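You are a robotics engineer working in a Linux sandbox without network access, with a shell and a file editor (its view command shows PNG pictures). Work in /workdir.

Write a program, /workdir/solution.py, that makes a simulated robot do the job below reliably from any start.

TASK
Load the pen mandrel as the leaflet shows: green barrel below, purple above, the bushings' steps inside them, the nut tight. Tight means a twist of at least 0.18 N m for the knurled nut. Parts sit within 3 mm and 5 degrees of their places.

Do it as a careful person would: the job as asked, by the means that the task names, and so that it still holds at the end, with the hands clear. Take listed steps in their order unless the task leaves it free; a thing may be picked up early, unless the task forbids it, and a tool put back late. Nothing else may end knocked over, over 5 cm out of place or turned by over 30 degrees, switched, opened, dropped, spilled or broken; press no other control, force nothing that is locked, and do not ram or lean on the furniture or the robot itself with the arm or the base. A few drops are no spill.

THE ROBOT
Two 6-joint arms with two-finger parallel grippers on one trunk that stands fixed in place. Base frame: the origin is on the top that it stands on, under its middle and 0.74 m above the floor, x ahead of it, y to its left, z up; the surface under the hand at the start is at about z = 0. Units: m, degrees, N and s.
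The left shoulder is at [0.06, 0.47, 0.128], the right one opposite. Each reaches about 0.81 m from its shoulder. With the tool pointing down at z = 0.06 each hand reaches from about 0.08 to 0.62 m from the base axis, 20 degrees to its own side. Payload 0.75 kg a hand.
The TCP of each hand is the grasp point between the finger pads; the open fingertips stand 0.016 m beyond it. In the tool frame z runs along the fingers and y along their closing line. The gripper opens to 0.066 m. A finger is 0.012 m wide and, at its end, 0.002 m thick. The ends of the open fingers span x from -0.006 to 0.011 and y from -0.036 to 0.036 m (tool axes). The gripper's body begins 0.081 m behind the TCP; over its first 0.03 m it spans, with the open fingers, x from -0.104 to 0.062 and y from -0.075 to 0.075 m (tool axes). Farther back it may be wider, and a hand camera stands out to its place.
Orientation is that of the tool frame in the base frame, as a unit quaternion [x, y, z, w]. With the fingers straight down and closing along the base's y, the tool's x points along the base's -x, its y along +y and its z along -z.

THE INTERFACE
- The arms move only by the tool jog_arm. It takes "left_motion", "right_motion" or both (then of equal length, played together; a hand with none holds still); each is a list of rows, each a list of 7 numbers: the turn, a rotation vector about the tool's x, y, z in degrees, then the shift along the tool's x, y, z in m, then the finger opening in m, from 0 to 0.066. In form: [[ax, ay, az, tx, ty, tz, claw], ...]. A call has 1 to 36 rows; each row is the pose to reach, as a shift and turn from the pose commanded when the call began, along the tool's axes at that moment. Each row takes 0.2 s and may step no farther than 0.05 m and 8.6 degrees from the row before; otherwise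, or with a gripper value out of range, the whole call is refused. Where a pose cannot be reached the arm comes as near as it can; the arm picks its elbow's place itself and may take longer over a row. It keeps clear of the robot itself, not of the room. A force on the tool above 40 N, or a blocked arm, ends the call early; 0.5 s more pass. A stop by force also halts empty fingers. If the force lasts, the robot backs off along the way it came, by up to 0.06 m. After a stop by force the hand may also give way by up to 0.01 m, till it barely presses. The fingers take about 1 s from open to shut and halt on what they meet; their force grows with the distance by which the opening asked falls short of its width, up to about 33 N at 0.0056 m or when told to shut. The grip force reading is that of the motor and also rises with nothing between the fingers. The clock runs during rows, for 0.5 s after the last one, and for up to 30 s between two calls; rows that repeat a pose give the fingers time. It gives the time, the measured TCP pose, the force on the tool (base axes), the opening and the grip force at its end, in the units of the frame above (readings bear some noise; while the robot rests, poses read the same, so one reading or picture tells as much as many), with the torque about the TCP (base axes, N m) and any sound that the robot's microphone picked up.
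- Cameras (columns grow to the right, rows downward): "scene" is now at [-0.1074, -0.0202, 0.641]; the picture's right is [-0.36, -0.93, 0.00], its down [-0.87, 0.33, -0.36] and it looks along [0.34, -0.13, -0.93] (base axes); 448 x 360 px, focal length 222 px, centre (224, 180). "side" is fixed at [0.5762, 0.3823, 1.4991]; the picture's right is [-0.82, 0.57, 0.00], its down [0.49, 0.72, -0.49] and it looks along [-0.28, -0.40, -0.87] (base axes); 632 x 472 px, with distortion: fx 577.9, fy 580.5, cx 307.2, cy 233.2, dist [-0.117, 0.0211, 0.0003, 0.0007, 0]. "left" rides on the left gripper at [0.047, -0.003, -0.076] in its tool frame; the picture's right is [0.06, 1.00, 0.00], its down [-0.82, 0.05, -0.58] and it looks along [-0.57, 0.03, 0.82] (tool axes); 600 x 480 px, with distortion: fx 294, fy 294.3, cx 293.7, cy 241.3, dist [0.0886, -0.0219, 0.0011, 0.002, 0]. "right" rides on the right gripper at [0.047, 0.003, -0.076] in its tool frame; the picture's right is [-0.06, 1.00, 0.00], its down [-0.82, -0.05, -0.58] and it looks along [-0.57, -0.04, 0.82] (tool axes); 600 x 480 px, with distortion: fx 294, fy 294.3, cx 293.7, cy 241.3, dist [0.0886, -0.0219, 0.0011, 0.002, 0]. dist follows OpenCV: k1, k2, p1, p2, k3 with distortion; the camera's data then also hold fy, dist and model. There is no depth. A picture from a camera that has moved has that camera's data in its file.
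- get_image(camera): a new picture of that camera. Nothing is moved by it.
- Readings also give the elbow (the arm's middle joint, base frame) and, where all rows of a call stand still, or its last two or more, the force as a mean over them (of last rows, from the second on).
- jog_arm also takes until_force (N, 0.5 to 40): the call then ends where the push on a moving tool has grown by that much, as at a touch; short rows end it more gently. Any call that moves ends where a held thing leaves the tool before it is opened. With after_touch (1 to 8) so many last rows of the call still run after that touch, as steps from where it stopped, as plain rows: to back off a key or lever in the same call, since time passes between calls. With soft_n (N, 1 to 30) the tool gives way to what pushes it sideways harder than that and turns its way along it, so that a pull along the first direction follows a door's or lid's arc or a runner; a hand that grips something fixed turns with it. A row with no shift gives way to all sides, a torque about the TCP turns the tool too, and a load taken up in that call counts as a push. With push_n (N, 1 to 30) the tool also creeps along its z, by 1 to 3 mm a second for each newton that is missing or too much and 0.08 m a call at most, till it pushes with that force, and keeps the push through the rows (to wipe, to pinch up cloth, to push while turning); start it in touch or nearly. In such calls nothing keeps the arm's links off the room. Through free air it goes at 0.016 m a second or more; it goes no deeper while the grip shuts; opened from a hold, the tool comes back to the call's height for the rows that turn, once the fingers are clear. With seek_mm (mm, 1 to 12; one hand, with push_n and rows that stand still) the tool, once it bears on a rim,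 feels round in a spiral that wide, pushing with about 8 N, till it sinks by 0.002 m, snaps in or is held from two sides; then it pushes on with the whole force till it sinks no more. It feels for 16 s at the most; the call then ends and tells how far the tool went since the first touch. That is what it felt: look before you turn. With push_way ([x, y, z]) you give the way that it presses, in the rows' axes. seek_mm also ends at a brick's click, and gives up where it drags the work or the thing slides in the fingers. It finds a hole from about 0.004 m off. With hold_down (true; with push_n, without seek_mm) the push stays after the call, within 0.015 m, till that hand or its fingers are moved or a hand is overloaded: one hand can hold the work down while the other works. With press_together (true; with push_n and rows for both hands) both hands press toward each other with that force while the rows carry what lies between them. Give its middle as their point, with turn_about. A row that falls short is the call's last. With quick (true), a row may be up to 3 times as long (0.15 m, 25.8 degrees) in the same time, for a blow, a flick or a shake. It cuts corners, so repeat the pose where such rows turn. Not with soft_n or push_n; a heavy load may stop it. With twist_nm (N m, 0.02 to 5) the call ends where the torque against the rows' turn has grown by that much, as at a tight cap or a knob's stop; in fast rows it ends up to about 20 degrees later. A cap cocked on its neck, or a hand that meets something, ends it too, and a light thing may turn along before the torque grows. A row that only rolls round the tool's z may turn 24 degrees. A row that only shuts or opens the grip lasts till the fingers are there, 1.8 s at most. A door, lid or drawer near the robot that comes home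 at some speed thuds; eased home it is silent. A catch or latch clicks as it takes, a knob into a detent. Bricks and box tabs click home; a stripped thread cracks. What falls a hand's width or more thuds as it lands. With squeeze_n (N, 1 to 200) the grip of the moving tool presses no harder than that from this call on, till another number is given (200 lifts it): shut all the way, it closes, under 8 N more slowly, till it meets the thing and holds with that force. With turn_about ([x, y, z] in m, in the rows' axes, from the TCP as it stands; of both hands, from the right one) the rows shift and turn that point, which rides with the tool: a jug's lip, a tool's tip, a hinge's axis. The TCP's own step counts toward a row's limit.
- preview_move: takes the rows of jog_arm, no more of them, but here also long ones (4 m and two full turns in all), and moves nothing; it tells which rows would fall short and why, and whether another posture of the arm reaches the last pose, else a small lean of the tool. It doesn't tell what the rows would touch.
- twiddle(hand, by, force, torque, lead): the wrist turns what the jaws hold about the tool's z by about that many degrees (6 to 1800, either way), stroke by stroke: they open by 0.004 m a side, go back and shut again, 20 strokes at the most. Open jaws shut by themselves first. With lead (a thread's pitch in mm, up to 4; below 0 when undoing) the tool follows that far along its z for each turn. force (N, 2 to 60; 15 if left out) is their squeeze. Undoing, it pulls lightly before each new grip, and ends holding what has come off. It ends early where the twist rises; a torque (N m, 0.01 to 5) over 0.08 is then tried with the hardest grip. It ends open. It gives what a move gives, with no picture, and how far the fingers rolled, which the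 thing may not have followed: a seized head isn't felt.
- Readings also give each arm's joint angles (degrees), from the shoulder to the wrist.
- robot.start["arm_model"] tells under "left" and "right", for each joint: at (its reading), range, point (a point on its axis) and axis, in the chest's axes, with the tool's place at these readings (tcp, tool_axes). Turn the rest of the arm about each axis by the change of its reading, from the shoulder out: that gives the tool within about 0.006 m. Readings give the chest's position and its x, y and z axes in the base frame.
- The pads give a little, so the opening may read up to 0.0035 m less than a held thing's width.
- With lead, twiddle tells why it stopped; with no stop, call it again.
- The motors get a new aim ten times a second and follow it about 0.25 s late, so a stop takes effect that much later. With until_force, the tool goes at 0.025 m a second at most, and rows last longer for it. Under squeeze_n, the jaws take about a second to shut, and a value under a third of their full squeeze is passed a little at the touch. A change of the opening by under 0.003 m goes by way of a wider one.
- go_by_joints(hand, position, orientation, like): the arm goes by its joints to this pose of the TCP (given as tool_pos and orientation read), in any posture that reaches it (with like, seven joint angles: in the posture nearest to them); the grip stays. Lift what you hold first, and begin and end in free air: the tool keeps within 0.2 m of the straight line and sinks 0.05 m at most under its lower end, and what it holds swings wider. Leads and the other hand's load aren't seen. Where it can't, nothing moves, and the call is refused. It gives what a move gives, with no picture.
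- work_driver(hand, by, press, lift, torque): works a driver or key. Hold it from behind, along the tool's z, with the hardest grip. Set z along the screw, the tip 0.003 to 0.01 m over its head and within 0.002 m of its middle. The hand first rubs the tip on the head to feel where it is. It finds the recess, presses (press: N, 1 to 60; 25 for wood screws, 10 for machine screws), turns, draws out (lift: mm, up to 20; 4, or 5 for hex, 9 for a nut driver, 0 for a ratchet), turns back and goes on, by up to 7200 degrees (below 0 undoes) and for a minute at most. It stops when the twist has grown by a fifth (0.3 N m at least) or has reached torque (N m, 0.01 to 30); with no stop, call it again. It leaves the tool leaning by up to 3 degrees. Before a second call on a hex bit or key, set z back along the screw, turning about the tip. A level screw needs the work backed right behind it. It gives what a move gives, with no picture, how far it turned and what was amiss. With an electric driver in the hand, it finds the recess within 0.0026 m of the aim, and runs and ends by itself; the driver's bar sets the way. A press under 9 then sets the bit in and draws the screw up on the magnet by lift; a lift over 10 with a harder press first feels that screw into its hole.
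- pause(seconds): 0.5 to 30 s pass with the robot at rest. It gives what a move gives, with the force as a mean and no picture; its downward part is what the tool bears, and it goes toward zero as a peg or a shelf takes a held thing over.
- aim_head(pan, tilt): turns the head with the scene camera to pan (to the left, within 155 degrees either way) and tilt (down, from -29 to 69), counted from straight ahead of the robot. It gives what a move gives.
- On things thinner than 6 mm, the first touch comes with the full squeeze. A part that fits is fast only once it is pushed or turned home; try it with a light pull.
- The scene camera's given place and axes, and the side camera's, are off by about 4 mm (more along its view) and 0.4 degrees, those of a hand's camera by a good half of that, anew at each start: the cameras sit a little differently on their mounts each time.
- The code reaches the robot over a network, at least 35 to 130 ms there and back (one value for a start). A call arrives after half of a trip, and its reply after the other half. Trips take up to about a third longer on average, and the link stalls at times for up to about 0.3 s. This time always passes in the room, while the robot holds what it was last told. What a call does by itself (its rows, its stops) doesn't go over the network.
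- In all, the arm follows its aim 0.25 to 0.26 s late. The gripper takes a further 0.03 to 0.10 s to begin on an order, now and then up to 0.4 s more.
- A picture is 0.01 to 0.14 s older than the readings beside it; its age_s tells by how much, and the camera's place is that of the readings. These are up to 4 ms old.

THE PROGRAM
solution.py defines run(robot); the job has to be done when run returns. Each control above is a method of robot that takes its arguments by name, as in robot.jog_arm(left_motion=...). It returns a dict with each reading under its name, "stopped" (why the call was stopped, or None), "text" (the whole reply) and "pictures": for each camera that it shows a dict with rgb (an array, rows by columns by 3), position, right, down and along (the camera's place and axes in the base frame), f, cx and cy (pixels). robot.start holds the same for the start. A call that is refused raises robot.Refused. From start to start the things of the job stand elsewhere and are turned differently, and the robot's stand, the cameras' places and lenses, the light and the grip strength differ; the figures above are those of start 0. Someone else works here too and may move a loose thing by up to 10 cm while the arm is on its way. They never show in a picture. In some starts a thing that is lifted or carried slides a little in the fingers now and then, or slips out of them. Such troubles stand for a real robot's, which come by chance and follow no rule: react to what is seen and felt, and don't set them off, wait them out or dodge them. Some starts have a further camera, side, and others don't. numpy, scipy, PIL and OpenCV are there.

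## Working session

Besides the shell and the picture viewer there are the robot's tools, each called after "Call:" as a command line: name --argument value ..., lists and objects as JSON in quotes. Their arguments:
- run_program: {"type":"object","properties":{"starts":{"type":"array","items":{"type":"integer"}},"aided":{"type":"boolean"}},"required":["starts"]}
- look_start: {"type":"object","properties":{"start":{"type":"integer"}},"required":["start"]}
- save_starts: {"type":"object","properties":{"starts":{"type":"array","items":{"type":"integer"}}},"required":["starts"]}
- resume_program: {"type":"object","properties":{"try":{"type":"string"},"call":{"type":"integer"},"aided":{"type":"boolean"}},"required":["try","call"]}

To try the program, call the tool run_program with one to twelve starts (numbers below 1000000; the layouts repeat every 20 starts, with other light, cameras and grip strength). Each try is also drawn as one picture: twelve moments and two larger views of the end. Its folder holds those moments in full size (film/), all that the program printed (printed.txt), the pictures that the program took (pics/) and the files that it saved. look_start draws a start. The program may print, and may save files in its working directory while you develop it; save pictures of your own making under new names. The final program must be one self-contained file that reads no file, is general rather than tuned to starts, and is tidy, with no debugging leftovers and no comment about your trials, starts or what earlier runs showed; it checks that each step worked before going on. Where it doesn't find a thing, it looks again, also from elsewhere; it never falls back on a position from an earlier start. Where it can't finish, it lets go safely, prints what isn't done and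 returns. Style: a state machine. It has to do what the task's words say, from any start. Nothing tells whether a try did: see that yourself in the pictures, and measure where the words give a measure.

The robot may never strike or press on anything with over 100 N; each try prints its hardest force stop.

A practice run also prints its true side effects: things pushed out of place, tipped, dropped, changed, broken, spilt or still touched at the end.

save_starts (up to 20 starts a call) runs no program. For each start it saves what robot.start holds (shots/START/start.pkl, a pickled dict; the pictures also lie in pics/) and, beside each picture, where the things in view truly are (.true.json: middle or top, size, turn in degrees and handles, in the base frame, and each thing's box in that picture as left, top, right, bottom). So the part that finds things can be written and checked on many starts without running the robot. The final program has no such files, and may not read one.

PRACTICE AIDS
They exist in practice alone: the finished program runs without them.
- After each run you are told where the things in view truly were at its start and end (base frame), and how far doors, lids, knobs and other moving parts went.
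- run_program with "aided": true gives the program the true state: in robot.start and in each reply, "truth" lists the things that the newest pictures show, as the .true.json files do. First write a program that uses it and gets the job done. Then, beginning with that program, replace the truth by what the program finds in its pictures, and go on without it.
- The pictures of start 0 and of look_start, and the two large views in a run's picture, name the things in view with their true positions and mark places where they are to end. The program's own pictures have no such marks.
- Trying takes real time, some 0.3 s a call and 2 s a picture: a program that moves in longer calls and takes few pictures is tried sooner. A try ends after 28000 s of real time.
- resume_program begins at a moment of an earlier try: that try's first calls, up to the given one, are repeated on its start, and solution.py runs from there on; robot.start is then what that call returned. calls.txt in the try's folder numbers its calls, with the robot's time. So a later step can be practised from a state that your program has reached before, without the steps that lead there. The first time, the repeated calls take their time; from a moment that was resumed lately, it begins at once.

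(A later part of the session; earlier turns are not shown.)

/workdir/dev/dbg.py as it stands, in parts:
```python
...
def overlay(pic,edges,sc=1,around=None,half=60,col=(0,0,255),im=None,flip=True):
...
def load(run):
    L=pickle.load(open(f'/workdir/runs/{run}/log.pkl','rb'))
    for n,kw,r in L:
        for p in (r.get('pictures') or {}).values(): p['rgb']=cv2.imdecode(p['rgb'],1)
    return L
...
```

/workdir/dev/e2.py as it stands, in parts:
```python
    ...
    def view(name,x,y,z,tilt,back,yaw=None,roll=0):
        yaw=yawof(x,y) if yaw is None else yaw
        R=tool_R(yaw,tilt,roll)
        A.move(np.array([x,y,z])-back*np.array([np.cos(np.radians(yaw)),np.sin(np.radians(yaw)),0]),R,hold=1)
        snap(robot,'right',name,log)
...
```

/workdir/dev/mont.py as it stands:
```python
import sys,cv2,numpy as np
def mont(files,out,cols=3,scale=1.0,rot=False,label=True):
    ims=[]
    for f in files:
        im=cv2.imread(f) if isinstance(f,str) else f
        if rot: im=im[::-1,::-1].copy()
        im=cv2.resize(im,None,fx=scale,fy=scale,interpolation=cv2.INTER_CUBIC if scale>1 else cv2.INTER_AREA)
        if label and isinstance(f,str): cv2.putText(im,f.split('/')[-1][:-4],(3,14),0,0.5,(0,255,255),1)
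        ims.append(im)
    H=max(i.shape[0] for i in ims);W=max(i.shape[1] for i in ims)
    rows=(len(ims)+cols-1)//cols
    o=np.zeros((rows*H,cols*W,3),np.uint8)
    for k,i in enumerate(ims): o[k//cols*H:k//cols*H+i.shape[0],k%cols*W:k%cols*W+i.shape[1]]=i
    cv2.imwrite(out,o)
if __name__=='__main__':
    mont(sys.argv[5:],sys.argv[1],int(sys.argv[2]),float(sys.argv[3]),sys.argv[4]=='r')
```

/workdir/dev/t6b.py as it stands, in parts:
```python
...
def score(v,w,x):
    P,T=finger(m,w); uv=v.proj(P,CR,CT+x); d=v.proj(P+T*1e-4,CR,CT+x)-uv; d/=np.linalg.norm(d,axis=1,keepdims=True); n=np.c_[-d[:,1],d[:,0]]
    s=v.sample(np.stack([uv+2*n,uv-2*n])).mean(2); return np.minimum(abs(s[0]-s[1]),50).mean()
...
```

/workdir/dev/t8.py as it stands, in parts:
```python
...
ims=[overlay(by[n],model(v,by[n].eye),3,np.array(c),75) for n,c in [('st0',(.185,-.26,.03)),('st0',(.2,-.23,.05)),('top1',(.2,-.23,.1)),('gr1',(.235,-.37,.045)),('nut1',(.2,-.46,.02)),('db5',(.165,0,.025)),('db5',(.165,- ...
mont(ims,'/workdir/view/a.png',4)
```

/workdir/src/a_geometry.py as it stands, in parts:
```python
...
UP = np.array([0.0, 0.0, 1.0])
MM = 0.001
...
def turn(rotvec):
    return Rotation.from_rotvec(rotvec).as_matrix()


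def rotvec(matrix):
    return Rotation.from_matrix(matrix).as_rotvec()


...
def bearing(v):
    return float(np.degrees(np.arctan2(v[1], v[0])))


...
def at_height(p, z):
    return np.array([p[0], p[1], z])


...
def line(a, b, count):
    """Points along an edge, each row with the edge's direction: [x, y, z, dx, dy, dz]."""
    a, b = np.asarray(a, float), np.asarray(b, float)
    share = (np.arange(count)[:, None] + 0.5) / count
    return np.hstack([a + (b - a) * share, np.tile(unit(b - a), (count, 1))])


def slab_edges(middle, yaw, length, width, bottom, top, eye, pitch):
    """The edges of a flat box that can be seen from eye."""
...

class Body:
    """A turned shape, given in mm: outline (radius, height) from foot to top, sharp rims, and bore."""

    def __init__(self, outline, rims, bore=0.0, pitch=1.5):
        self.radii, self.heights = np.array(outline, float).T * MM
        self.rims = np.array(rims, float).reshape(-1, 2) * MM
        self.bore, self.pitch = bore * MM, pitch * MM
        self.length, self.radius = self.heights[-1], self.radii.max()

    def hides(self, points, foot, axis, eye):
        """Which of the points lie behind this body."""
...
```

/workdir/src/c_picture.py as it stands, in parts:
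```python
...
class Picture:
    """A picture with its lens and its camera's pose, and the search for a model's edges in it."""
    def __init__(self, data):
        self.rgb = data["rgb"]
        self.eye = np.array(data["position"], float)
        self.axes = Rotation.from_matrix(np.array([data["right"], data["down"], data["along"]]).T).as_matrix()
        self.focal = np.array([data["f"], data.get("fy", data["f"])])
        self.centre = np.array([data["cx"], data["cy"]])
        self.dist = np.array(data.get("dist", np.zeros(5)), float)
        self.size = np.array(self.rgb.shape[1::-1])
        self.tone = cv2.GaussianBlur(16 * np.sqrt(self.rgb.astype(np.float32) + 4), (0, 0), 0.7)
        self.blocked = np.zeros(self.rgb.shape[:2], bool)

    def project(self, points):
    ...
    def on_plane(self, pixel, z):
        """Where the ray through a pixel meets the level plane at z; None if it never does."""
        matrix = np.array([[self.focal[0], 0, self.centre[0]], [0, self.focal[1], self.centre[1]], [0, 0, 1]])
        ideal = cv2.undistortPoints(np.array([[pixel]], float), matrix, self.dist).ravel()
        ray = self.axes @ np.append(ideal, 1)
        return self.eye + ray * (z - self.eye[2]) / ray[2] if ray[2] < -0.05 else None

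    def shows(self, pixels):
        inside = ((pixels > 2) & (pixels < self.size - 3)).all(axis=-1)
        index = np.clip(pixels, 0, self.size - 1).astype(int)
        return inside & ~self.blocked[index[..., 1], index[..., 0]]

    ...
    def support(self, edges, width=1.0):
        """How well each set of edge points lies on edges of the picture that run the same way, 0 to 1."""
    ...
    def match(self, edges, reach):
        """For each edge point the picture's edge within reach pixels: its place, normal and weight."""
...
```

```bash
cd /workdir
python3 - <<'E'
import re
s=open('/workdir/src/a_geometry.py').read()
s=s.replace('''class Body:''','''def twist(position, axes, to_position, to_axes):
    """The turn and the shift that lead from one pose to another."""
    return np.concatenate([rotvec(to_axes @ axes.T), to_position - position])


def twisted(position, axes, by):
    return position + by[3:], turn(by[:3]) @ axes


def moved(edges, by, centre):
    """Edge rows after a twist about centre; several twists give as many copies."""
    by = np.asarray(by)
    back = np.swapaxes(turn(by[..., :3]), -1, -2)
    return np.concatenate([(edges[:, :3] - centre) @ back + centre + by[..., None, 3:], edges[:, 3:] @ back], axis=-1)


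def climb(score, spread, widths, count=500):
    """The offsets, within about spread, that score best: found by sampling ever more narrowly."""
    draw = np.random.default_rng(0).multivariate_normal
    middle, scatter = np.zeros(len(spread)), np.eye(len(spread))
    for width in widths:
        trials = draw(middle, scatter, count)
        merit = score(trials * spread, width) * np.exp(-0.01 * (trials ** 2).sum(axis=1))
        best = trials[np.argsort(-merit)[:count // 12]]
        middle, scatter = best[:count // 24].mean(axis=0), 1.3 * np.cov(best.T) + 0.0004 * np.eye(len(spread))
    return middle * spread


class Body:''')
s+='''

@dataclass
class Solid:
    """A body at a place."""
    body: Body
    foot: np.ndarray
    axis: np.ndarray = field(default_factory=UP.copy)

    @property
    def middle(self):
        return self.foot + self.axis * self.body.length / 2

    @property
    def top(self):
        return self.foot + self.axis * self.body.length

    def edges(self, eye, others=()):
        return unhidden(self.body.edges(self.foot, self.axis, eye), eye, others)

    def moved(self, by, centre):
        row = moved(np.concatenate([self.foot, self.axis])[None], by, centre)[0]
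        return Solid(self.body, row[:3], row[3:])

    def into(self, position, axes):
        return Solid(self.body, (self.foot - position) @ axes, self.axis @ axes)

    def out_of(self, position, axes):
        return Solid(self.body, position + axes @ self.foot, axes @ self.axis)


def unhidden(edges, eye, solids):
    for solid in solids:
        edges = edges[~solid.body.hides(edges[:, :3], solid.foot, solid.axis, eye)]
    return edges
'''
open('/workdir/src/a_geometry.py','w').write(s)
s=open('/workdir/src/c_picture.py').read()
s=s.replace('''        self.blocked = np.zeros''','''        light = np.log(cv2.GaussianBlur(self.rgb.astype(np.float32), (0, 0), 0.7) + 6)
        self.red, self.blue, self.light = light[..., 0] - light[..., 1], light[..., 2] - light[..., 1], light[..., 1]
        self.blocked = np.zeros''')
s+='''

    def agreement(self, edges):
        """The share of the edge points in view that lie within a pixel of an edge of the picture."""
        targets, normals, weight = self.match(edges, 2.5)
        near = np.abs(self.misfit(edges, (targets, normals, 1))) < 1
        return (near & (weight > 0.25)).sum() / max(self.shows(self.project(edges[:, :3])).sum(), 20)

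    def blobs(self, mask, least):
        """The middle pixel and the area of each patch of a mask."""
        _, _, stats, middles = cv2.connectedComponentsWithStats((mask & ~self.blocked).astype(np.uint8))
        return [(middle, area) for middle, area in zip(middles[1:], stats[1:, 4]) if area >= least]

    def scale(self, point):
        """Pixels to the metre at a point."""
        return self.focal[0] / max((point - self.eye) @ self.axes[:, 2], MM)
'''
open('/workdir/src/c_picture.py','w').write(s)
E
cat > src/b_things.py <<'E'


# ---------------------------------------------------------------- the things

BOARD_LENGTH, BOARD_WIDTH, BOARD_TOP = 0.56, 0.16, 0.014
MAT_WIDTH, MAT_TOP = 0.14, 0.016

DISC = Body([(60, 0), (60, 18.5), (56, 22.2)], [(60, 0), (60, 18.5), (56, 22.2)], pitch=5)
COLLAR = Body([(11, 0), (11, 11.8)], [(11, 11.8)], pitch=3)
SHAFT = Body([(3.08, 0), (3.08, 171)], [], pitch=4)
THREAD = Body([(3.08, 0), (3.08, 14.7), (1.9, 16)], [(3.08, 14.7)], pitch=1)
E
cat > src/d_arm.py <<'E'


# ---------------------------------------------------------------- the arm

class Trouble(Exception):
    """A step did not work."""


class Arm:
    """The right arm. Its poses are the readings, corrected by what the hand camera has shown."""

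    PLAY = np.radians([0.2, 0.0, 0.58, 0.17, 0.25, 0.2])    # how far each joint trails its command
    SHOULDER_PLAY = np.radians(1.7)                         # the same for the shoulder, per metre of reach
    ERRORS = np.concatenate([np.radians([1, 1, 1, 2, 2, 4]), np.radians([2, 2, 2]), np.radians([0.3] * 3)])
    WIDE = 0.066

    def __init__(self, robot):
        self.robot = robot
        model = robot.start["arm_model"]["right"]
        self.real = [i for i, axis in enumerate(model["axis"]) if any(axis)]
        self.home = np.radians(model["at"])[self.real]
        self.hinges = np.array(model["axis"])[self.real]
        self.pivots = np.array(model["point"])[self.real] + robot.start["chest position"]
        self.shoulder = self.pivots[1]
        self.errors = np.zeros(len(self.ERRORS))
        self.lag = np.zeros(6)
        self.claw = self.WIDE
        self.read(robot.start)
        camera = Picture(robot.start["pictures"]["right"])
        self.nominal_eye = (camera.eye - self.position) @ self.axes
        self.nominal_view = self.axes.T @ camera.axes
        self.eye = self.nominal_eye

    # kinematics

    def jacobian(self, joints, position):
        """The twist of the tool for a turn of each joint."""
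        axes, shift, columns = np.eye(3), np.zeros(3), []
        for hinge, pivot, change in zip(self.hinges, self.pivots, joints - self.home):
            columns.append([*axes @ hinge, *np.cross(axes @ hinge, position - axes @ pivot - shift)])
            step = turn(hinge * change)
            axes, shift = axes @ step, shift + axes @ (pivot - step @ pivot)
        return np.array(columns).T

    @staticmethod
    def joint_steps(jacobian, by):
        weighted = jacobian * np.array([[0.2]] * 3 + [[1]] * 3)
        return np.linalg.solve(weighted.T @ weighted + 1e-5 * np.eye(6), weighted.T @ (by * ([0.2] * 3 + [1] * 3)))

    @staticmethod
    def error_twist(jacobian, axes, errors):
        """From the pose that is read to the true one: joint offsets, and sag under the hand's weight."""
        weight = -(jacobian[3:].T + np.cross(jacobian[:3].T, axes[:, 2] * -0.12))[:, 2]
        sag = np.zeros(6)
        sag[[1, 2, 4]] = errors[6:9]
        return jacobian @ (errors[:6] + sag * weight)

    def true_pose(self, reading, errors):
        jacobian, position, axes = reading
        return twisted(position, axes, self.error_twist(jacobian, axes, errors))

    def read(self, reply):
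        self.joints = np.radians(reply["right_joint angles"])[self.real]
        position = np.array(reply["right_tool_pos"])
        self.reading = (self.jacobian(self.joints, position), position,
                        Rotation.from_quat(reply["right_orientation"]).as_matrix())
        self.force = np.array(reply["right_ft_force"])
        self.opening = reply["right_opening"]

    @property
    def position(self):
        return self.true_pose(self.reading, self.errors)[0]

    @property
    def axes(self):
        return self.true_pose(self.reading, self.errors)[1]

    def outward(self, point):
        return bearing(point - self.shoulder)

    # the hand camera

    def picture(self, data=None):
        picture = Picture(data or self.robot.get_image(camera="right")["pictures"]["right"])
        axes = picture.axes @ self.nominal_view.T
        picture.reading = self.reading = self.reading[0], picture.eye - axes @ self.nominal_eye, axes
        self.place(picture, self.errors)
        self.mask_fingers(picture)
        return picture

    def place(self, picture, errors):
        """Sets a picture's camera where these errors of the arm put it, turned about the fingers."""
        position, axes = self.true_pose(picture.reading, errors)
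        tilt = turn(errors[9:])
        picture.eye, picture.axes = position + axes @ tilt @ self.eye, axes @ tilt @ self.nominal_view

    def finger_corners(self):
        """For each finger, in the tool frame: up its inner edge, its two tip corners, up its outer edge."""
        corners = np.array([[-15.6, 4.1, -24], [-0.7, -0.1, 16], [9.6, -0.1, 16], [12.1, 14.1, -4]]) * MM
        corners[:, 1] += self.opening / 2
        return corners * [1, -1, 1], corners

    def mask_fingers(self, picture):
        mask = np.zeros(picture.blocked.shape, np.uint8)
        width, height = picture.size
        for corners, side in zip(self.finger_corners(), (0, width)):
            inner, near_tip, far_tip, _ = picture.project(self.position + corners @ self.axes.T)
            base = near_tip + (inner - near_tip) * (height - near_tip[1]) / (inner[1] - near_tip[1])
            outline = [base, near_tip, far_tip, (side, far_tip[1] + 20), (side, height)]
            cv2.fillPoly(mask, [np.round(outline).astype(np.int32)], 1)
        picture.blocked = cv2.dilate(mask, np.ones((5, 5), np.uint8)) > 0

    def find_fingers(self, picture):
        """Learns from the fingers' outline where the camera really sits. Tells if the outline fits."""
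        edges = np.vstack([line(a + (b - a) * 0.1, b + (a - b) * 0.1, 14) for corners in self.finger_corners()
                           for a, b in zip(corners, corners[1:])])
        picture.eye, picture.axes, picture.blocked = self.nominal_eye, self.nominal_view, picture.blocked & False
        shift = climb(lambda trials, width: picture.support(edges - np.pad(trials, ((0, 0), (0, 3)))[:, None], width),
                      np.full(3, 3 * MM), (6, 5, 4, 3, 2, 1.5))
        for reach in (4, 2, 2):
            matches = picture.match(edges - np.pad(shift, (0, 3)), reach)
            shift = least_squares(lambda x: picture.misfit(edges - np.pad(x, (0, 3)), matches), shift,
                                  loss="cauchy", f_scale=0.4, x_scale=MM).x
        fits = picture.agreement(edges - np.pad(shift, (0, 3))) > 0.6
        if fits:
            self.eye = self.nominal_eye + shift
        return fits
E
cat > src/e_scene.py <<'E'


# ---------------------------------------------------------------- the board and the stand

@dataclass
class Scene:
    """Where the board lies and where the mandrel stands on it."""
    board: np.ndarray
    yaw: float
    foot: np.ndarray

    def changed(self, by):
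        return Scene(self.board + [*by[:2], 0], self.yaw + np.degrees(by[2]), self.foot + [*by[3:5], 0])

    def stand(self):
        solids, foot = [], self.foot
        for body in (DISC, COLLAR, SHAFT, THREAD):
            solids.append(Solid(body, foot))
            foot = solids[-1].top
        return solids

    def board_edges(self, eye):
        edges = np.vstack([slab_edges(self.board, self.yaw, BOARD_LENGTH, BOARD_WIDTH, 0, BOARD_TOP, eye, 0.012),
                           slab_edges(self.board, self.yaw, MAT_WIDTH, MAT_WIDTH, BOARD_TOP, MAT_TOP, eye, 0.005)])
        return unhidden(edges, eye, self.stand()[:1])

    def stand_edges(self, eye, others=()):
        solids = self.stand()
        return np.vstack([solid.edges(eye, [*solids[1:], *others]) for solid in solids])

    def edges(self, eye):
        return np.vstack([self.board_edges(eye), self.stand_edges(eye)])


def find_disc(picture):
    """The feet of all teal patches that have the size and the outline of the mandrel's base, best first."""
    teal = ndimage.binary_opening((picture.red < -0.16) & (np.abs(picture.blue) < 0.2))
    found = []
    for pixel, area in picture.blobs(teal, 150):
        middle = picture.on_plane(pixel, MAT_TOP + DISC.length * 0.7)
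        if middle is None or not 0.3 < area / (np.pi * (DISC.radius * picture.scale(middle)) ** 2) < 1.8:
            continue
        foot = at_height(middle, MAT_TOP)
        edges = Solid(DISC, foot).edges(picture.eye)
        shift = climb(lambda trials, width: picture.support(edges + np.pad(trials, ((0, 0), (0, 4)))[:, None], width),
                      np.full(2, 8 * MM), (3, 2, 1), 240)
        found.append((picture.support(edges + np.pad(shift, (0, 4))), foot + [*shift, 0]))
    return [foot for merit, foot in sorted(found, key=lambda item: -item[0])]


def find_scene(picture):
    """The mandrel on its board, as a picture from afar shows them; None if it doesn't."""
    for foot in find_disc(picture):
        shifts = np.mgrid[-0.03:0.031:0.006, -0.03:0.031:0.006].reshape(2, -1).T
        trials = []
        for yaw in range(0, 180, 2):
            edges = Scene(foot, yaw, foot).board_edges(picture.eye)
            merit = picture.support(edges + np.pad(shifts, ((0, 0), (0, 4)))[:, None], 1.5)
            trials.append((merit.max(), yaw, tuple(shifts[merit.argmax()])))
        merit, yaw, shift = max(trials)
        if merit > 0.33:
            return Scene(foot + [*shift, 0], yaw, foot)
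    return None


def align(picture, edges_from, spread):
    """Moves a picture's camera, within about spread, till the given edges lie on the picture's."""
    edges = edges_from(picture.eye)
    edges = edges[(np.abs(picture.project(edges[:, :3]) - picture.size / 2) < picture.size * 0.6).all(axis=1)]
    widths = np.geomspace(max(2, spread[0] * picture.focal[0] * 0.8), 1.5, 10)
    by = climb(lambda trials, width: picture.support(moved(edges, trials, picture.eye), width), spread, widths)
    for reach in (4, 3, 2):
        matches = picture.match(moved(edges, by, picture.eye), reach)
        by = least_squares(lambda x: np.append(picture.misfit(moved(edges, x, picture.eye), matches), x / spread),
                           by, loss="cauchy", f_scale=reach / 4, x_scale=spread).x
    back = turn(-by[:3])
    picture.eye, picture.axes = picture.eye - back @ by[3:], back @ picture.axes


def calibrate(arm, scene, pictures):
    """Fits the arm's errors and the scene to pictures whose cameras have been aligned with it."""
    views = []
    for picture in pictures:
        board, stand = scene.board_edges(picture.eye), scene.stand_edges(picture.eye)
        views.append((picture, board, stand, picture.match(np.vstack([board, stand]), 2.5)))
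    spread = np.append(arm.ERRORS, [0.02, 0.02, 0.1, 0.02, 0.02])

    def misfit(x):
        errors, (bx, by, spin, sx, sy) = x[:-5], x[-5:]
        rows = [x / spread]
        for picture, board, stand, matches in views:
            arm.place(picture, errors)
            edges = np.vstack([moved(board, [0, 0, spin, bx, by, 0], scene.board), stand + [sx, sy, 0, 0, 0, 0]])
            rows.append(0.3 * picture.misfit(edges, matches))
        return np.concatenate(rows)

    x = least_squares(misfit, np.append(arm.errors, np.zeros(5)), loss="soft_l1", f_scale=0.3, x_scale=spread).x
    arm.errors = x[:-5]
    for picture in pictures:
        arm.place(picture, arm.errors)
    return scene.changed(x[-5:])
E
cat > dev/t11.py <<'E'
from dbg import *
import time
class R: pass
for s in range(20):
    st=pickle.load(open(f'/workdir/shots/{s}/start.pkl','rb')); P=Picture(st['pictures']['scene']); t=time.time()
    sc=find_scene(P); r=R(); r.start=st; A=Arm(r); ok=A.find_fingers(A.picture(st['pictures']['right']))
    print(s,len(find_disc(P)),sc,sc and P.support(sc.board_edges(P.eye),1.5).round(2),ok,((A.eye-A.nominal_eye)*1e3).round(1),A.nominal_eye,round(time.time()-t,1))
E
cd dev && python3 t11.py
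```

```text
0 1 Scene(board=array([ 0.2085, -0.2363,  0.016 ]), yaw=90, foot=array([ 0.2085, -0.2363,  0.016 ])) 0.77 True [-5.8  0.9  1.8] [ 0.0478  0.0028 -0.0745] 3.9
1 1 Scene(board=array([ 0.2144, -0.2314,  0.016 ]), yaw=90, foot=array([ 0.2084, -0.2314,  0.016 ])) 0.74 True [-0.9  2.5  2.3] [ 0.0475  0.0024 -0.0749] 3.1
2 2 Scene(board=array([ 0.1941, -0.2271,  0.016 ]), yaw=90, foot=array([ 0.1941, -0.2271,  0.016 ])) 0.72 True [ 1.9  1.7 -1.7] [ 0.0465  0.0029 -0.0747] 3.3
3 1 Scene(board=array([ 0.2079, -0.2273,  0.016 ]), yaw=92, foot=array([ 0.2079, -0.2273,  0.016 ])) 0.72 True [1.1 1.  1.1] [ 0.0476  0.0029 -0.0744] 3.1
4 1 Scene(board=array([ 0.1925, -0.2251,  0.016 ]), yaw=90, foot=array([ 0.1925, -0.2251,  0.016 ])) 0.73 True [-0.1 -2.1  0.3] [ 0.0477  0.0025 -0.0743] 3.1
5 1 Scene(board=array([ 0.2014, -0.2294,  0.016 ]), yaw=90, foot=array([ 0.2014, -0.2294,  0.016 ])) 0.74 True [-2.8 -0.3 -1.5] [ 0.0475  0.0025 -0.0745] 3.1
6 2 Scene(board=array([ 0.2124, -0.2344,  0.016 ]), yaw=90, foot=array([ 0.2064, -0.2344,  0.016 ])) 0.71 True [ 1.8  0.3 -6.2] [ 0.0467  0.0034 -0.0746] 3.3
7 1 Scene(board=array([ 0.1995, -0.2271,  0.016 ]), yaw=90, foot=array([ 0.1995, -0.2271,  0.016 ])) 0.74 True [ 0.  -1.3  2. ] [ 0.0474  0.0033 -0.0749] 3.2
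8 1 Scene(board=array([ 0.1955, -0.2319,  0.016 ]), yaw=90, foot=array([ 0.1955, -0.2319,  0.016 ])) 0.74 True [-0.7  0.3  0.4] [ 0.0471  0.0035 -0.0746] 3.1
9 2 Scene(board=array([ 0.1972, -0.2298,  0.016 ]), yaw=90, foot=array([ 0.1972, -0.2298,  0.016 ])) 0.72 True [ 2.4 -0.1 -2.4] [ 0.0465  0.0029 -0.0747] 3.3
10 1 Scene(board=array([ 0.1936, -0.2389,  0.016 ]), yaw=90, foot=array([ 0.1936, -0.2389,  0.016 ])) 0.74 True [-1.2  1.   1.2] [ 0.0464  0.003  -0.0743] 3.0
11 1 Scene(board=array([ 0.2065, -0.2288,  0.016 ]), yaw=90, foot=array([ 0.2065, -0.2288,  0.016 ])) 0.76 True [ 1.8 -0.8 -3.2] [ 0.0472  0.0022 -0.0746] 3.3
12 1 Scene(board=array([ 0.1986, -0.2338,  0.016 ]), yaw=90, foot=array([ 0.1986, -0.2338,  0.016 ])) 0.75 True [-0.1 -0.2 -1.8] [ 0.0473  0.0022 -0.0745] 3.1
13 1 Scene(board=array([ 0.2076, -0.2316,  0.016 ]), yaw=92, foot=array([ 0.2076, -0.2316,  0.016 ])) 0.72 True [ 3.3 -1.  -0.9] [ 0.0467  0.0033 -0.0747] 3.2
14 2 Scene(board=array([ 0.2038, -0.233 ,  0.016 ]), yaw=92, foot=array([ 0.2038, -0.233 ,  0.016 ])) 0.74 True [ 1.7  0.1 -0.8] [ 0.0465  0.0026 -0.0745] 3.4
15 2 Scene(board=array([ 0.201 , -0.2292,  0.016 ]), yaw=90, foot=array([ 0.195 , -0.2232,  0.016 ])) 0.7 True [-2.3 -2.2 -1.6] [ 0.0475  0.0033 -0.0747] 3.5
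16 1 Scene(board=array([ 0.2045, -0.2282,  0.016 ]), yaw=90, foot=array([ 0.2045, -0.2282,  0.016 ])) 0.7 True [-1.1  1.5 -1.6] [ 0.0477  0.003  -0.0747] 3.2
17 1 Scene(board=array([ 0.2026, -0.2314,  0.016 ]), yaw=90, foot=array([ 0.2026, -0.2314,  0.016 ])) 0.74 True [-2.6  0.1  1.7] [ 0.0469  0.0034 -0.0746] 3.3
18 1 Scene(board=array([ 0.2048, -0.232 ,  0.016 ]), yaw=90, foot=array([ 0.2048, -0.232 ,  0.016 ])) 0.75 True [ 3.3 -0.8 -0.2] [ 0.0464  0.0024 -0.0743] 3.3
19 1 Scene(board=array([ 0.2052, -0.2262,  0.016 ]), yaw=90, foot=array([ 0.2052, -0.2262,  0.016 ])) 0.75 True [0.3 0.8 1.7] [ 0.0478  0.0026 -0.0741] 3.4
```

```bash
cd /workdir/dev && cat > t12.py <<'E'
from dbg import *
for s in (1,14):
    L=load(f'008_start{s}'); last=L[0][2]; out=[]
    for n,kw,r in L:
        if n in('jog_arm','start'): last=r
        if r.get('pictures') and 'right' in r['pictures']:
            c=Picture(r['pictures']['right']); R=Rotation.from_quat(last['right_orientation']).as_matrix(); p=np.array(last['right_tool_pos'])
            print(s,((c.eye-p)@R*1e3).round(1),np.degrees(rotvec(R.T@c.axes@Rotation.from_quat([-.2068,-.2196,.694,.6537]).as_matrix().T)).round(2),r['pictures']['right']['age_s'])
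E
python3 t12.py
```

```text
1 [ 47.5   2.4 -74.9] [-0.1   0.11 -0.06] 0.023
1 [ 47.6   3.  -75. ] [ 0.05  0.08 -0.09] 0.045
1 [ 47.6   3.2 -74.7] [ 0.03  0.01 -0.31] 0.038
1 [ 46.6   3.  -74.7] [-0.14  0.05 -0.21] 0.033
1 [ 47.8   2.6 -74. ] [-0.11  0.04 -0.03] 0.023
1 [ 47.6   3.4 -74.6] [-0.07 -0.09 -0.12] 0.017
1 [ 48.1   3.1 -74.3] [-0.14  0.04 -0.11] 0.017
1 [ 47.6   3.5 -74.3] [-0.08  0.1  -0.06] 0.017
1 [ 47.4   3.2 -75. ] [-0.08  0.08 -0.04] 0.041
1 [ 48.   3. -74.] [-0.1   0.14 -0.2 ] 0.025
1 [ 48.9   3.4 -74.9] [-0.14  0.04  0.01] 0.035
1 [ 48.6   3.2 -75.2] [-0.01  0.03  0.02] 0.015
1 [ 47.5   2.6 -74.2] [ 0.02  0.06 -0.09] 0.016
1 [ 47.2   3.4 -74.5] [ 0.    0.12 -0.03] 0.045
1 [ 47.6   2.9 -74.4] [-0.06  0.03 -0.1 ] 0.026
1 [ 48.2   3.  -74.7] [-0.07  0.04  0.01] 0.016
1 [ 47.4   2.9 -74.8] [0.07 0.05 0.12] 0.04
14 [ 46.5   2.6 -74.5] [-0.03 -0.08 -0.1 ] 0.02
14 [ 46.4   3.  -74.8] [-0.08 -0.02 -0.07] 0.03
14 [ 47.3   2.5 -74.4] [ 0.05 -0.08 -0.07] 0.046
14 [ 47.5   2.8 -74.5] [ 0.06 -0.05 -0.04] 0.041
14 [ 46.3   2.6 -74.5] [-0.02  0.03 -0.08] 0.045
14 [ 47.1   2.1 -74.6] [-0.02  0.   -0.1 ] 0.042
14 [ 47.5   2.4 -74.6] [-0.01 -0.02 -0.12] 0.028
14 [ 47.2   2.3 -74.6] [ 0.1  -0.02 -0.1 ] 0.017
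14 [ 46.8   2.4 -74.7] [-0.01  0.02 -0.  ] 0.049
14 [ 47.4   2.2 -74.5] [-0.02  0.05 -0.1 ] 0.032
14 [ 47.8   2.3 -75. ] [ 0.04 -0.04  0.03] 0.045
14 [ 48.    2.4 -74.9] [ 0.02 -0.06 -0.05] 0.035
14 [ 46.6   2.6 -74.1] [-0.04 -0.01 -0.04] 0.047
14 [ 46.9   2.1 -74.6] [-0.04 -0.   -0.02] 0.028
14 [ 46.2   2.1 -75. ] [-0.03 -0.02 -0.05] 0.028
14 [ 47.1   2.1 -74.1] [-0.1  -0.03 -0.15] 0.05
14 [ 46.4   2.  -74.7] [-0.09  0.01 -0.05] 0.018
```

```bash
cd /workdir && python3 - <<'E'
s=open('/workdir/src/d_arm.py').read()
s=s.replace('''        camera = Picture(robot.start["pictures"]["right"])
        self.nominal_eye = (camera.eye - self.position) @ self.axes
        self.nominal_view = self.axes.T @ camera.axes
        self.eye = self.nominal_eye
''','''        self.mounts = []
        self.note_mount(Picture(robot.start["pictures"]["right"]))
        self.eye, self.view = self.nominal_eye, self.nominal_view
''')
s=s.replace('''        axes = picture.axes @ self.nominal_view.T
''','''        self.note_mount(picture)
        axes = picture.axes @ self.nominal_view.T
''')
s=s.replace('''    def picture(self, data=None):''','''    def note_mount(self, picture):
        """Averages where the robot believes its camera to sit on the tool."""
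        _, position, axes = self.reading
        self.mounts.append(((picture.eye - position) @ axes, axes.T @ picture.axes))
        eyes, views = zip(*self.mounts)
        self.nominal_eye = np.mean(eyes, axis=0)
        self.nominal_view = Rotation.from_matrix(np.array(views)).mean().as_matrix()

    def picture(self, data=None):''')
s=s.replace("axes @ tilt @ self.nominal_view","axes @ tilt @ self.view")
s=s.replace("= self.nominal_eye, self.nominal_view, picture.blocked & False","= self.eye, self.view, picture.blocked & False")
s=s.replace("self.eye = self.nominal_eye + shift","self.eye = self.eye + shift")
open('/workdir/src/d_arm.py','w').write(s)
E
cat >> dev/dbg.py <<'E'
class Fake: pass
def pictures_of(run):
    L=load(run); r=Fake(); r.start=L[0][2]; A=Arm(r); A.find_fingers(A.picture(r.start['pictures']['right'])); P=[]
    for k,(n,kw,rep) in enumerate(L):
        if 'right_tool_pos' in rep: A.read(rep)
        if n=='get_image' and 'right' in rep['pictures']: P.append(A.picture(rep['pictures']['right'])); P[-1].call=k; P[-1].opening=A.opening
    return L,A,P
E
cat > dev/t13.py <<'E'
from dbg import *
import time
for s in map(int,sys.argv[1:]):
    L,A,P=pictures_of(f'008_start{s}'); sc=find_scene(Picture(L[0][2]['pictures']['scene'])); used=[]; t=time.time()
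    for k in (1,0,2,3,8,9,11):
        p=P[k]; A.place(p,A.errors)
        align(p,sc.edges,np.r_[np.full(3,np.radians(3 if not used else 1.5)),np.full(3,.008 if not used else .004)])
        g=p.agreement(sc.edges(p.eye)); used.append(p)
        sc=calibrate(A,sc,used); print('  ',k,round(g,2),[round(q.agreement(sc.edges(q.eye)),2) for q in used])
    sc=calibrate(A,sc,used); sc=calibrate(A,sc,used)
    print(s,np.degrees(A.errors).round(2),sc,round(time.time()-t))
    ims=[]
    for k,p in enumerate(P):
        A.place(p,A.errors); e0,a0=p.eye,p.axes; ims.append(overlay(p,sc.edges(p.eye))); g0=p.agreement(sc.edges(p.eye))
        align(p,sc.edges,np.r_[np.full(3,np.radians(.5)),np.full(3,.002)])
        tcp=e0+a0@A.view.T@(-A.eye); tcp2=p.eye+p.axes@A.view.T@(-A.eye)
        print('    ',k,np.degrees(rotvec(p.axes@a0.T)).round(2),((tcp2-tcp)*1e3).round(1),round(g0,2),round(p.agreement(sc.edges(p.eye)),2))
    mont(ims,'/workdir/view/a.png',4,.8)
    pickle.dump((A.errors,sc.board,sc.yaw,sc.foot),open(f'/workdir/dev/cal{s}.pkl','wb'))
E
cd dev && python3 t13.py 1 2
```

```text
   1 0.53 [np.float64(0.58)]
   0 0.65 [np.float64(0.61), np.float64(0.67)]
   2 0.61 [np.float64(0.82), np.float64(0.83), np.float64(0.9)]
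   3 0.78 [np.float64(0.87), np.float64(0.9), np.float64(0.89), np.float64(0.78)]
   8 0.82 [np.float64(0.87), np.float64(0.89), np.float64(0.89), np.float64(0.75), np.float64(0.79)]
   9 0.94 [np.float64(0.84), np.float64(0.87), np.float64(0.85), np.float64(0.81), np.float64(0.72), np.float64(0.72)]
   11 0.8 [np.float64(0.84), np.float64(0.87), np.float64(0.84), np.float64(0.76), np.float64(0.71), np.float64(0.78), np.float64(0.74)]
1 [-0.35  0.13 -0.85 -0.91 -0.41 -3.62  0.14  1.96 -0.17  0.12 -0.23 -0.02] Scene(board=array([ 0.2037, -0.2324,  0.016 ]), yaw=np.float64(89.57415078138051), foot=array([ 0.2041, -0.2325,  0.016 ])) 25
     0 [-0.07 -0.17 -0.03] [-0.7  0.3  0.1] 0.88 0.89
     1 [-0.2  -0.16  0.08] [-0.6  0.5  0.4] 0.84 0.88
     2 [-0.11 -0.13  0.07] [-0.3  0.2  0.7] 0.86 0.9
     3 [-0.15  0.02 -0.11] [ 0.5  0.  -0.8] 0.77 0.81
     4 [-0.39 -0.06  0.08] [-0.7 -1.  -0.8] 0.05 0.95
     5 [-0.23 -0.31 -0.1 ] [-1.5 -2.  -1. ] 0.0 0.85
     6 [-0.34 -0.4  -0.07] [-1.4 -2.4 -1. ] 0.06 0.76
     7 [-0.38  0.07 -0.11] [-0.5 -0.9 -0.7] 0.23 0.77
     8 [-0.09 -0.15  0.13] [-0.9  0.6  0.4] 0.7 0.82
     9 [ 0.1  -0.31  0.25] [ 0.4  0.2 -0.6] 0.78 0.93
     10 [ 0.16  0.03 -0.11] [ 1.6 -3.2 -1.4] 0.17 0.77
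     11 [0.15 0.02 0.13] [ 0.7 -0.2 -0.8] 0.72 0.79
     12 [-0.22 -0.07 -0.16] [-1.2 -2.4 -0.7] 0.17 0.73
     13 [ 0.07 -0.01  0.08] [-0.3 -0.7 -1.4] 0.06 0.78
     14 [ 0.11 -0.18 -0.21] [-1.4 -1.5 -1.6] 0.11 0.82
     15 [ 0.05  0.06 -0.12] [-0.5  0.4 -0.8] 0.05 1.0
   1 0.9 [np.float64(0.9)]
   0 0.94 [np.float64(0.9), np.float64(0.93)]
   2 0.88 [np.float64(0.92), np.float64(0.93), np.float64(0.88)]
   3 0.82 [np.float64(0.93), np.float64(0.94), np.float64(0.88), np.float64(0.83)]
   8 0.9 [np.float64(0.92), np.float64(0.94), np.float64(0.88), np.float64(0.83), np.float64(0.88)]
   9 0.94 [np.float64(0.91), np.float64(0.94), np.float64(0.88), np.float64(0.83), np.float64(0.89), np.float64(0.93)]
   11 0.79 [np.float64(0.91), np.float64(0.93), np.float64(0.87), np.float64(0.78), np.float64(0.91), np.float64(0.93), np.float64(0.77)]
2 [ 0.    1.07 -0.75 -2.31  0.2   1.13 -1.92  0.12 -1.32 -0.05 -0.34  0.01] Scene(board=array([ 0.2045, -0.2322,  0.016 ]), yaw=np.float64(89.42744681156962), foot=array([ 0.2046, -0.2322,  0.016 ])) 21
     0 [ 0.08  0.07 -0.01] [ 0.2 -0.1  0.7] 0.93 0.94
     1 [-0.02 -0.02  0.06] [-0.3  0.2  1. ] 0.91 0.91
     2 [-0.11 -0.18  0.04] [-0.8  0.3  1.1] 0.88 0.9
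     3 [-0.22  0.28 -0.06] [ 0.8  0.1 -0.9] 0.78 0.82
     4 [-0.3   0.09  0.02] [-0.5 -0.5 -1.4] 0.19 1.0
     5 [-0.42  0.07 -0.08] [-0.5 -0.6 -0.8] 0.19 0.85
     6 [-0.35 -0.19 -0.04] [-0.7 -0.2 -0.8] 0.43 0.77
     7 [-0.64  0.27 -0.05] [-0.   0.2 -0.6] 0.68 0.87
     8 [-0.15  0.04  0.03] [0.3 0.4 1. ] 0.9 0.91
     9 [ 0.08 -0.06  0.09] [ 0.3  0.3 -0.3] 0.93 0.94
     10 [-0.02  0.01  0.12] [ 0.9 -0.9  0.1] 0.35 0.8
     11 [-0.19 -0.22  0.06] [-0.1  0.7 -0.9] 0.76 0.77
     12 [-0.15 -0.14 -0.07] [-0.4 -0.3 -0. ] 0.7 0.8
     13 [ 0.   -0.02  0.18] [ 0.1 -0.4 -0.3] 0.6 0.79
     14 [-0.   -0.32 -0.03] [-0.3 -0.2 -1.1] 0.65 0.82
     15 [-0.06 -0.03  0.  ] [-0.   0.7 -0.2] 0.57 1.0
```

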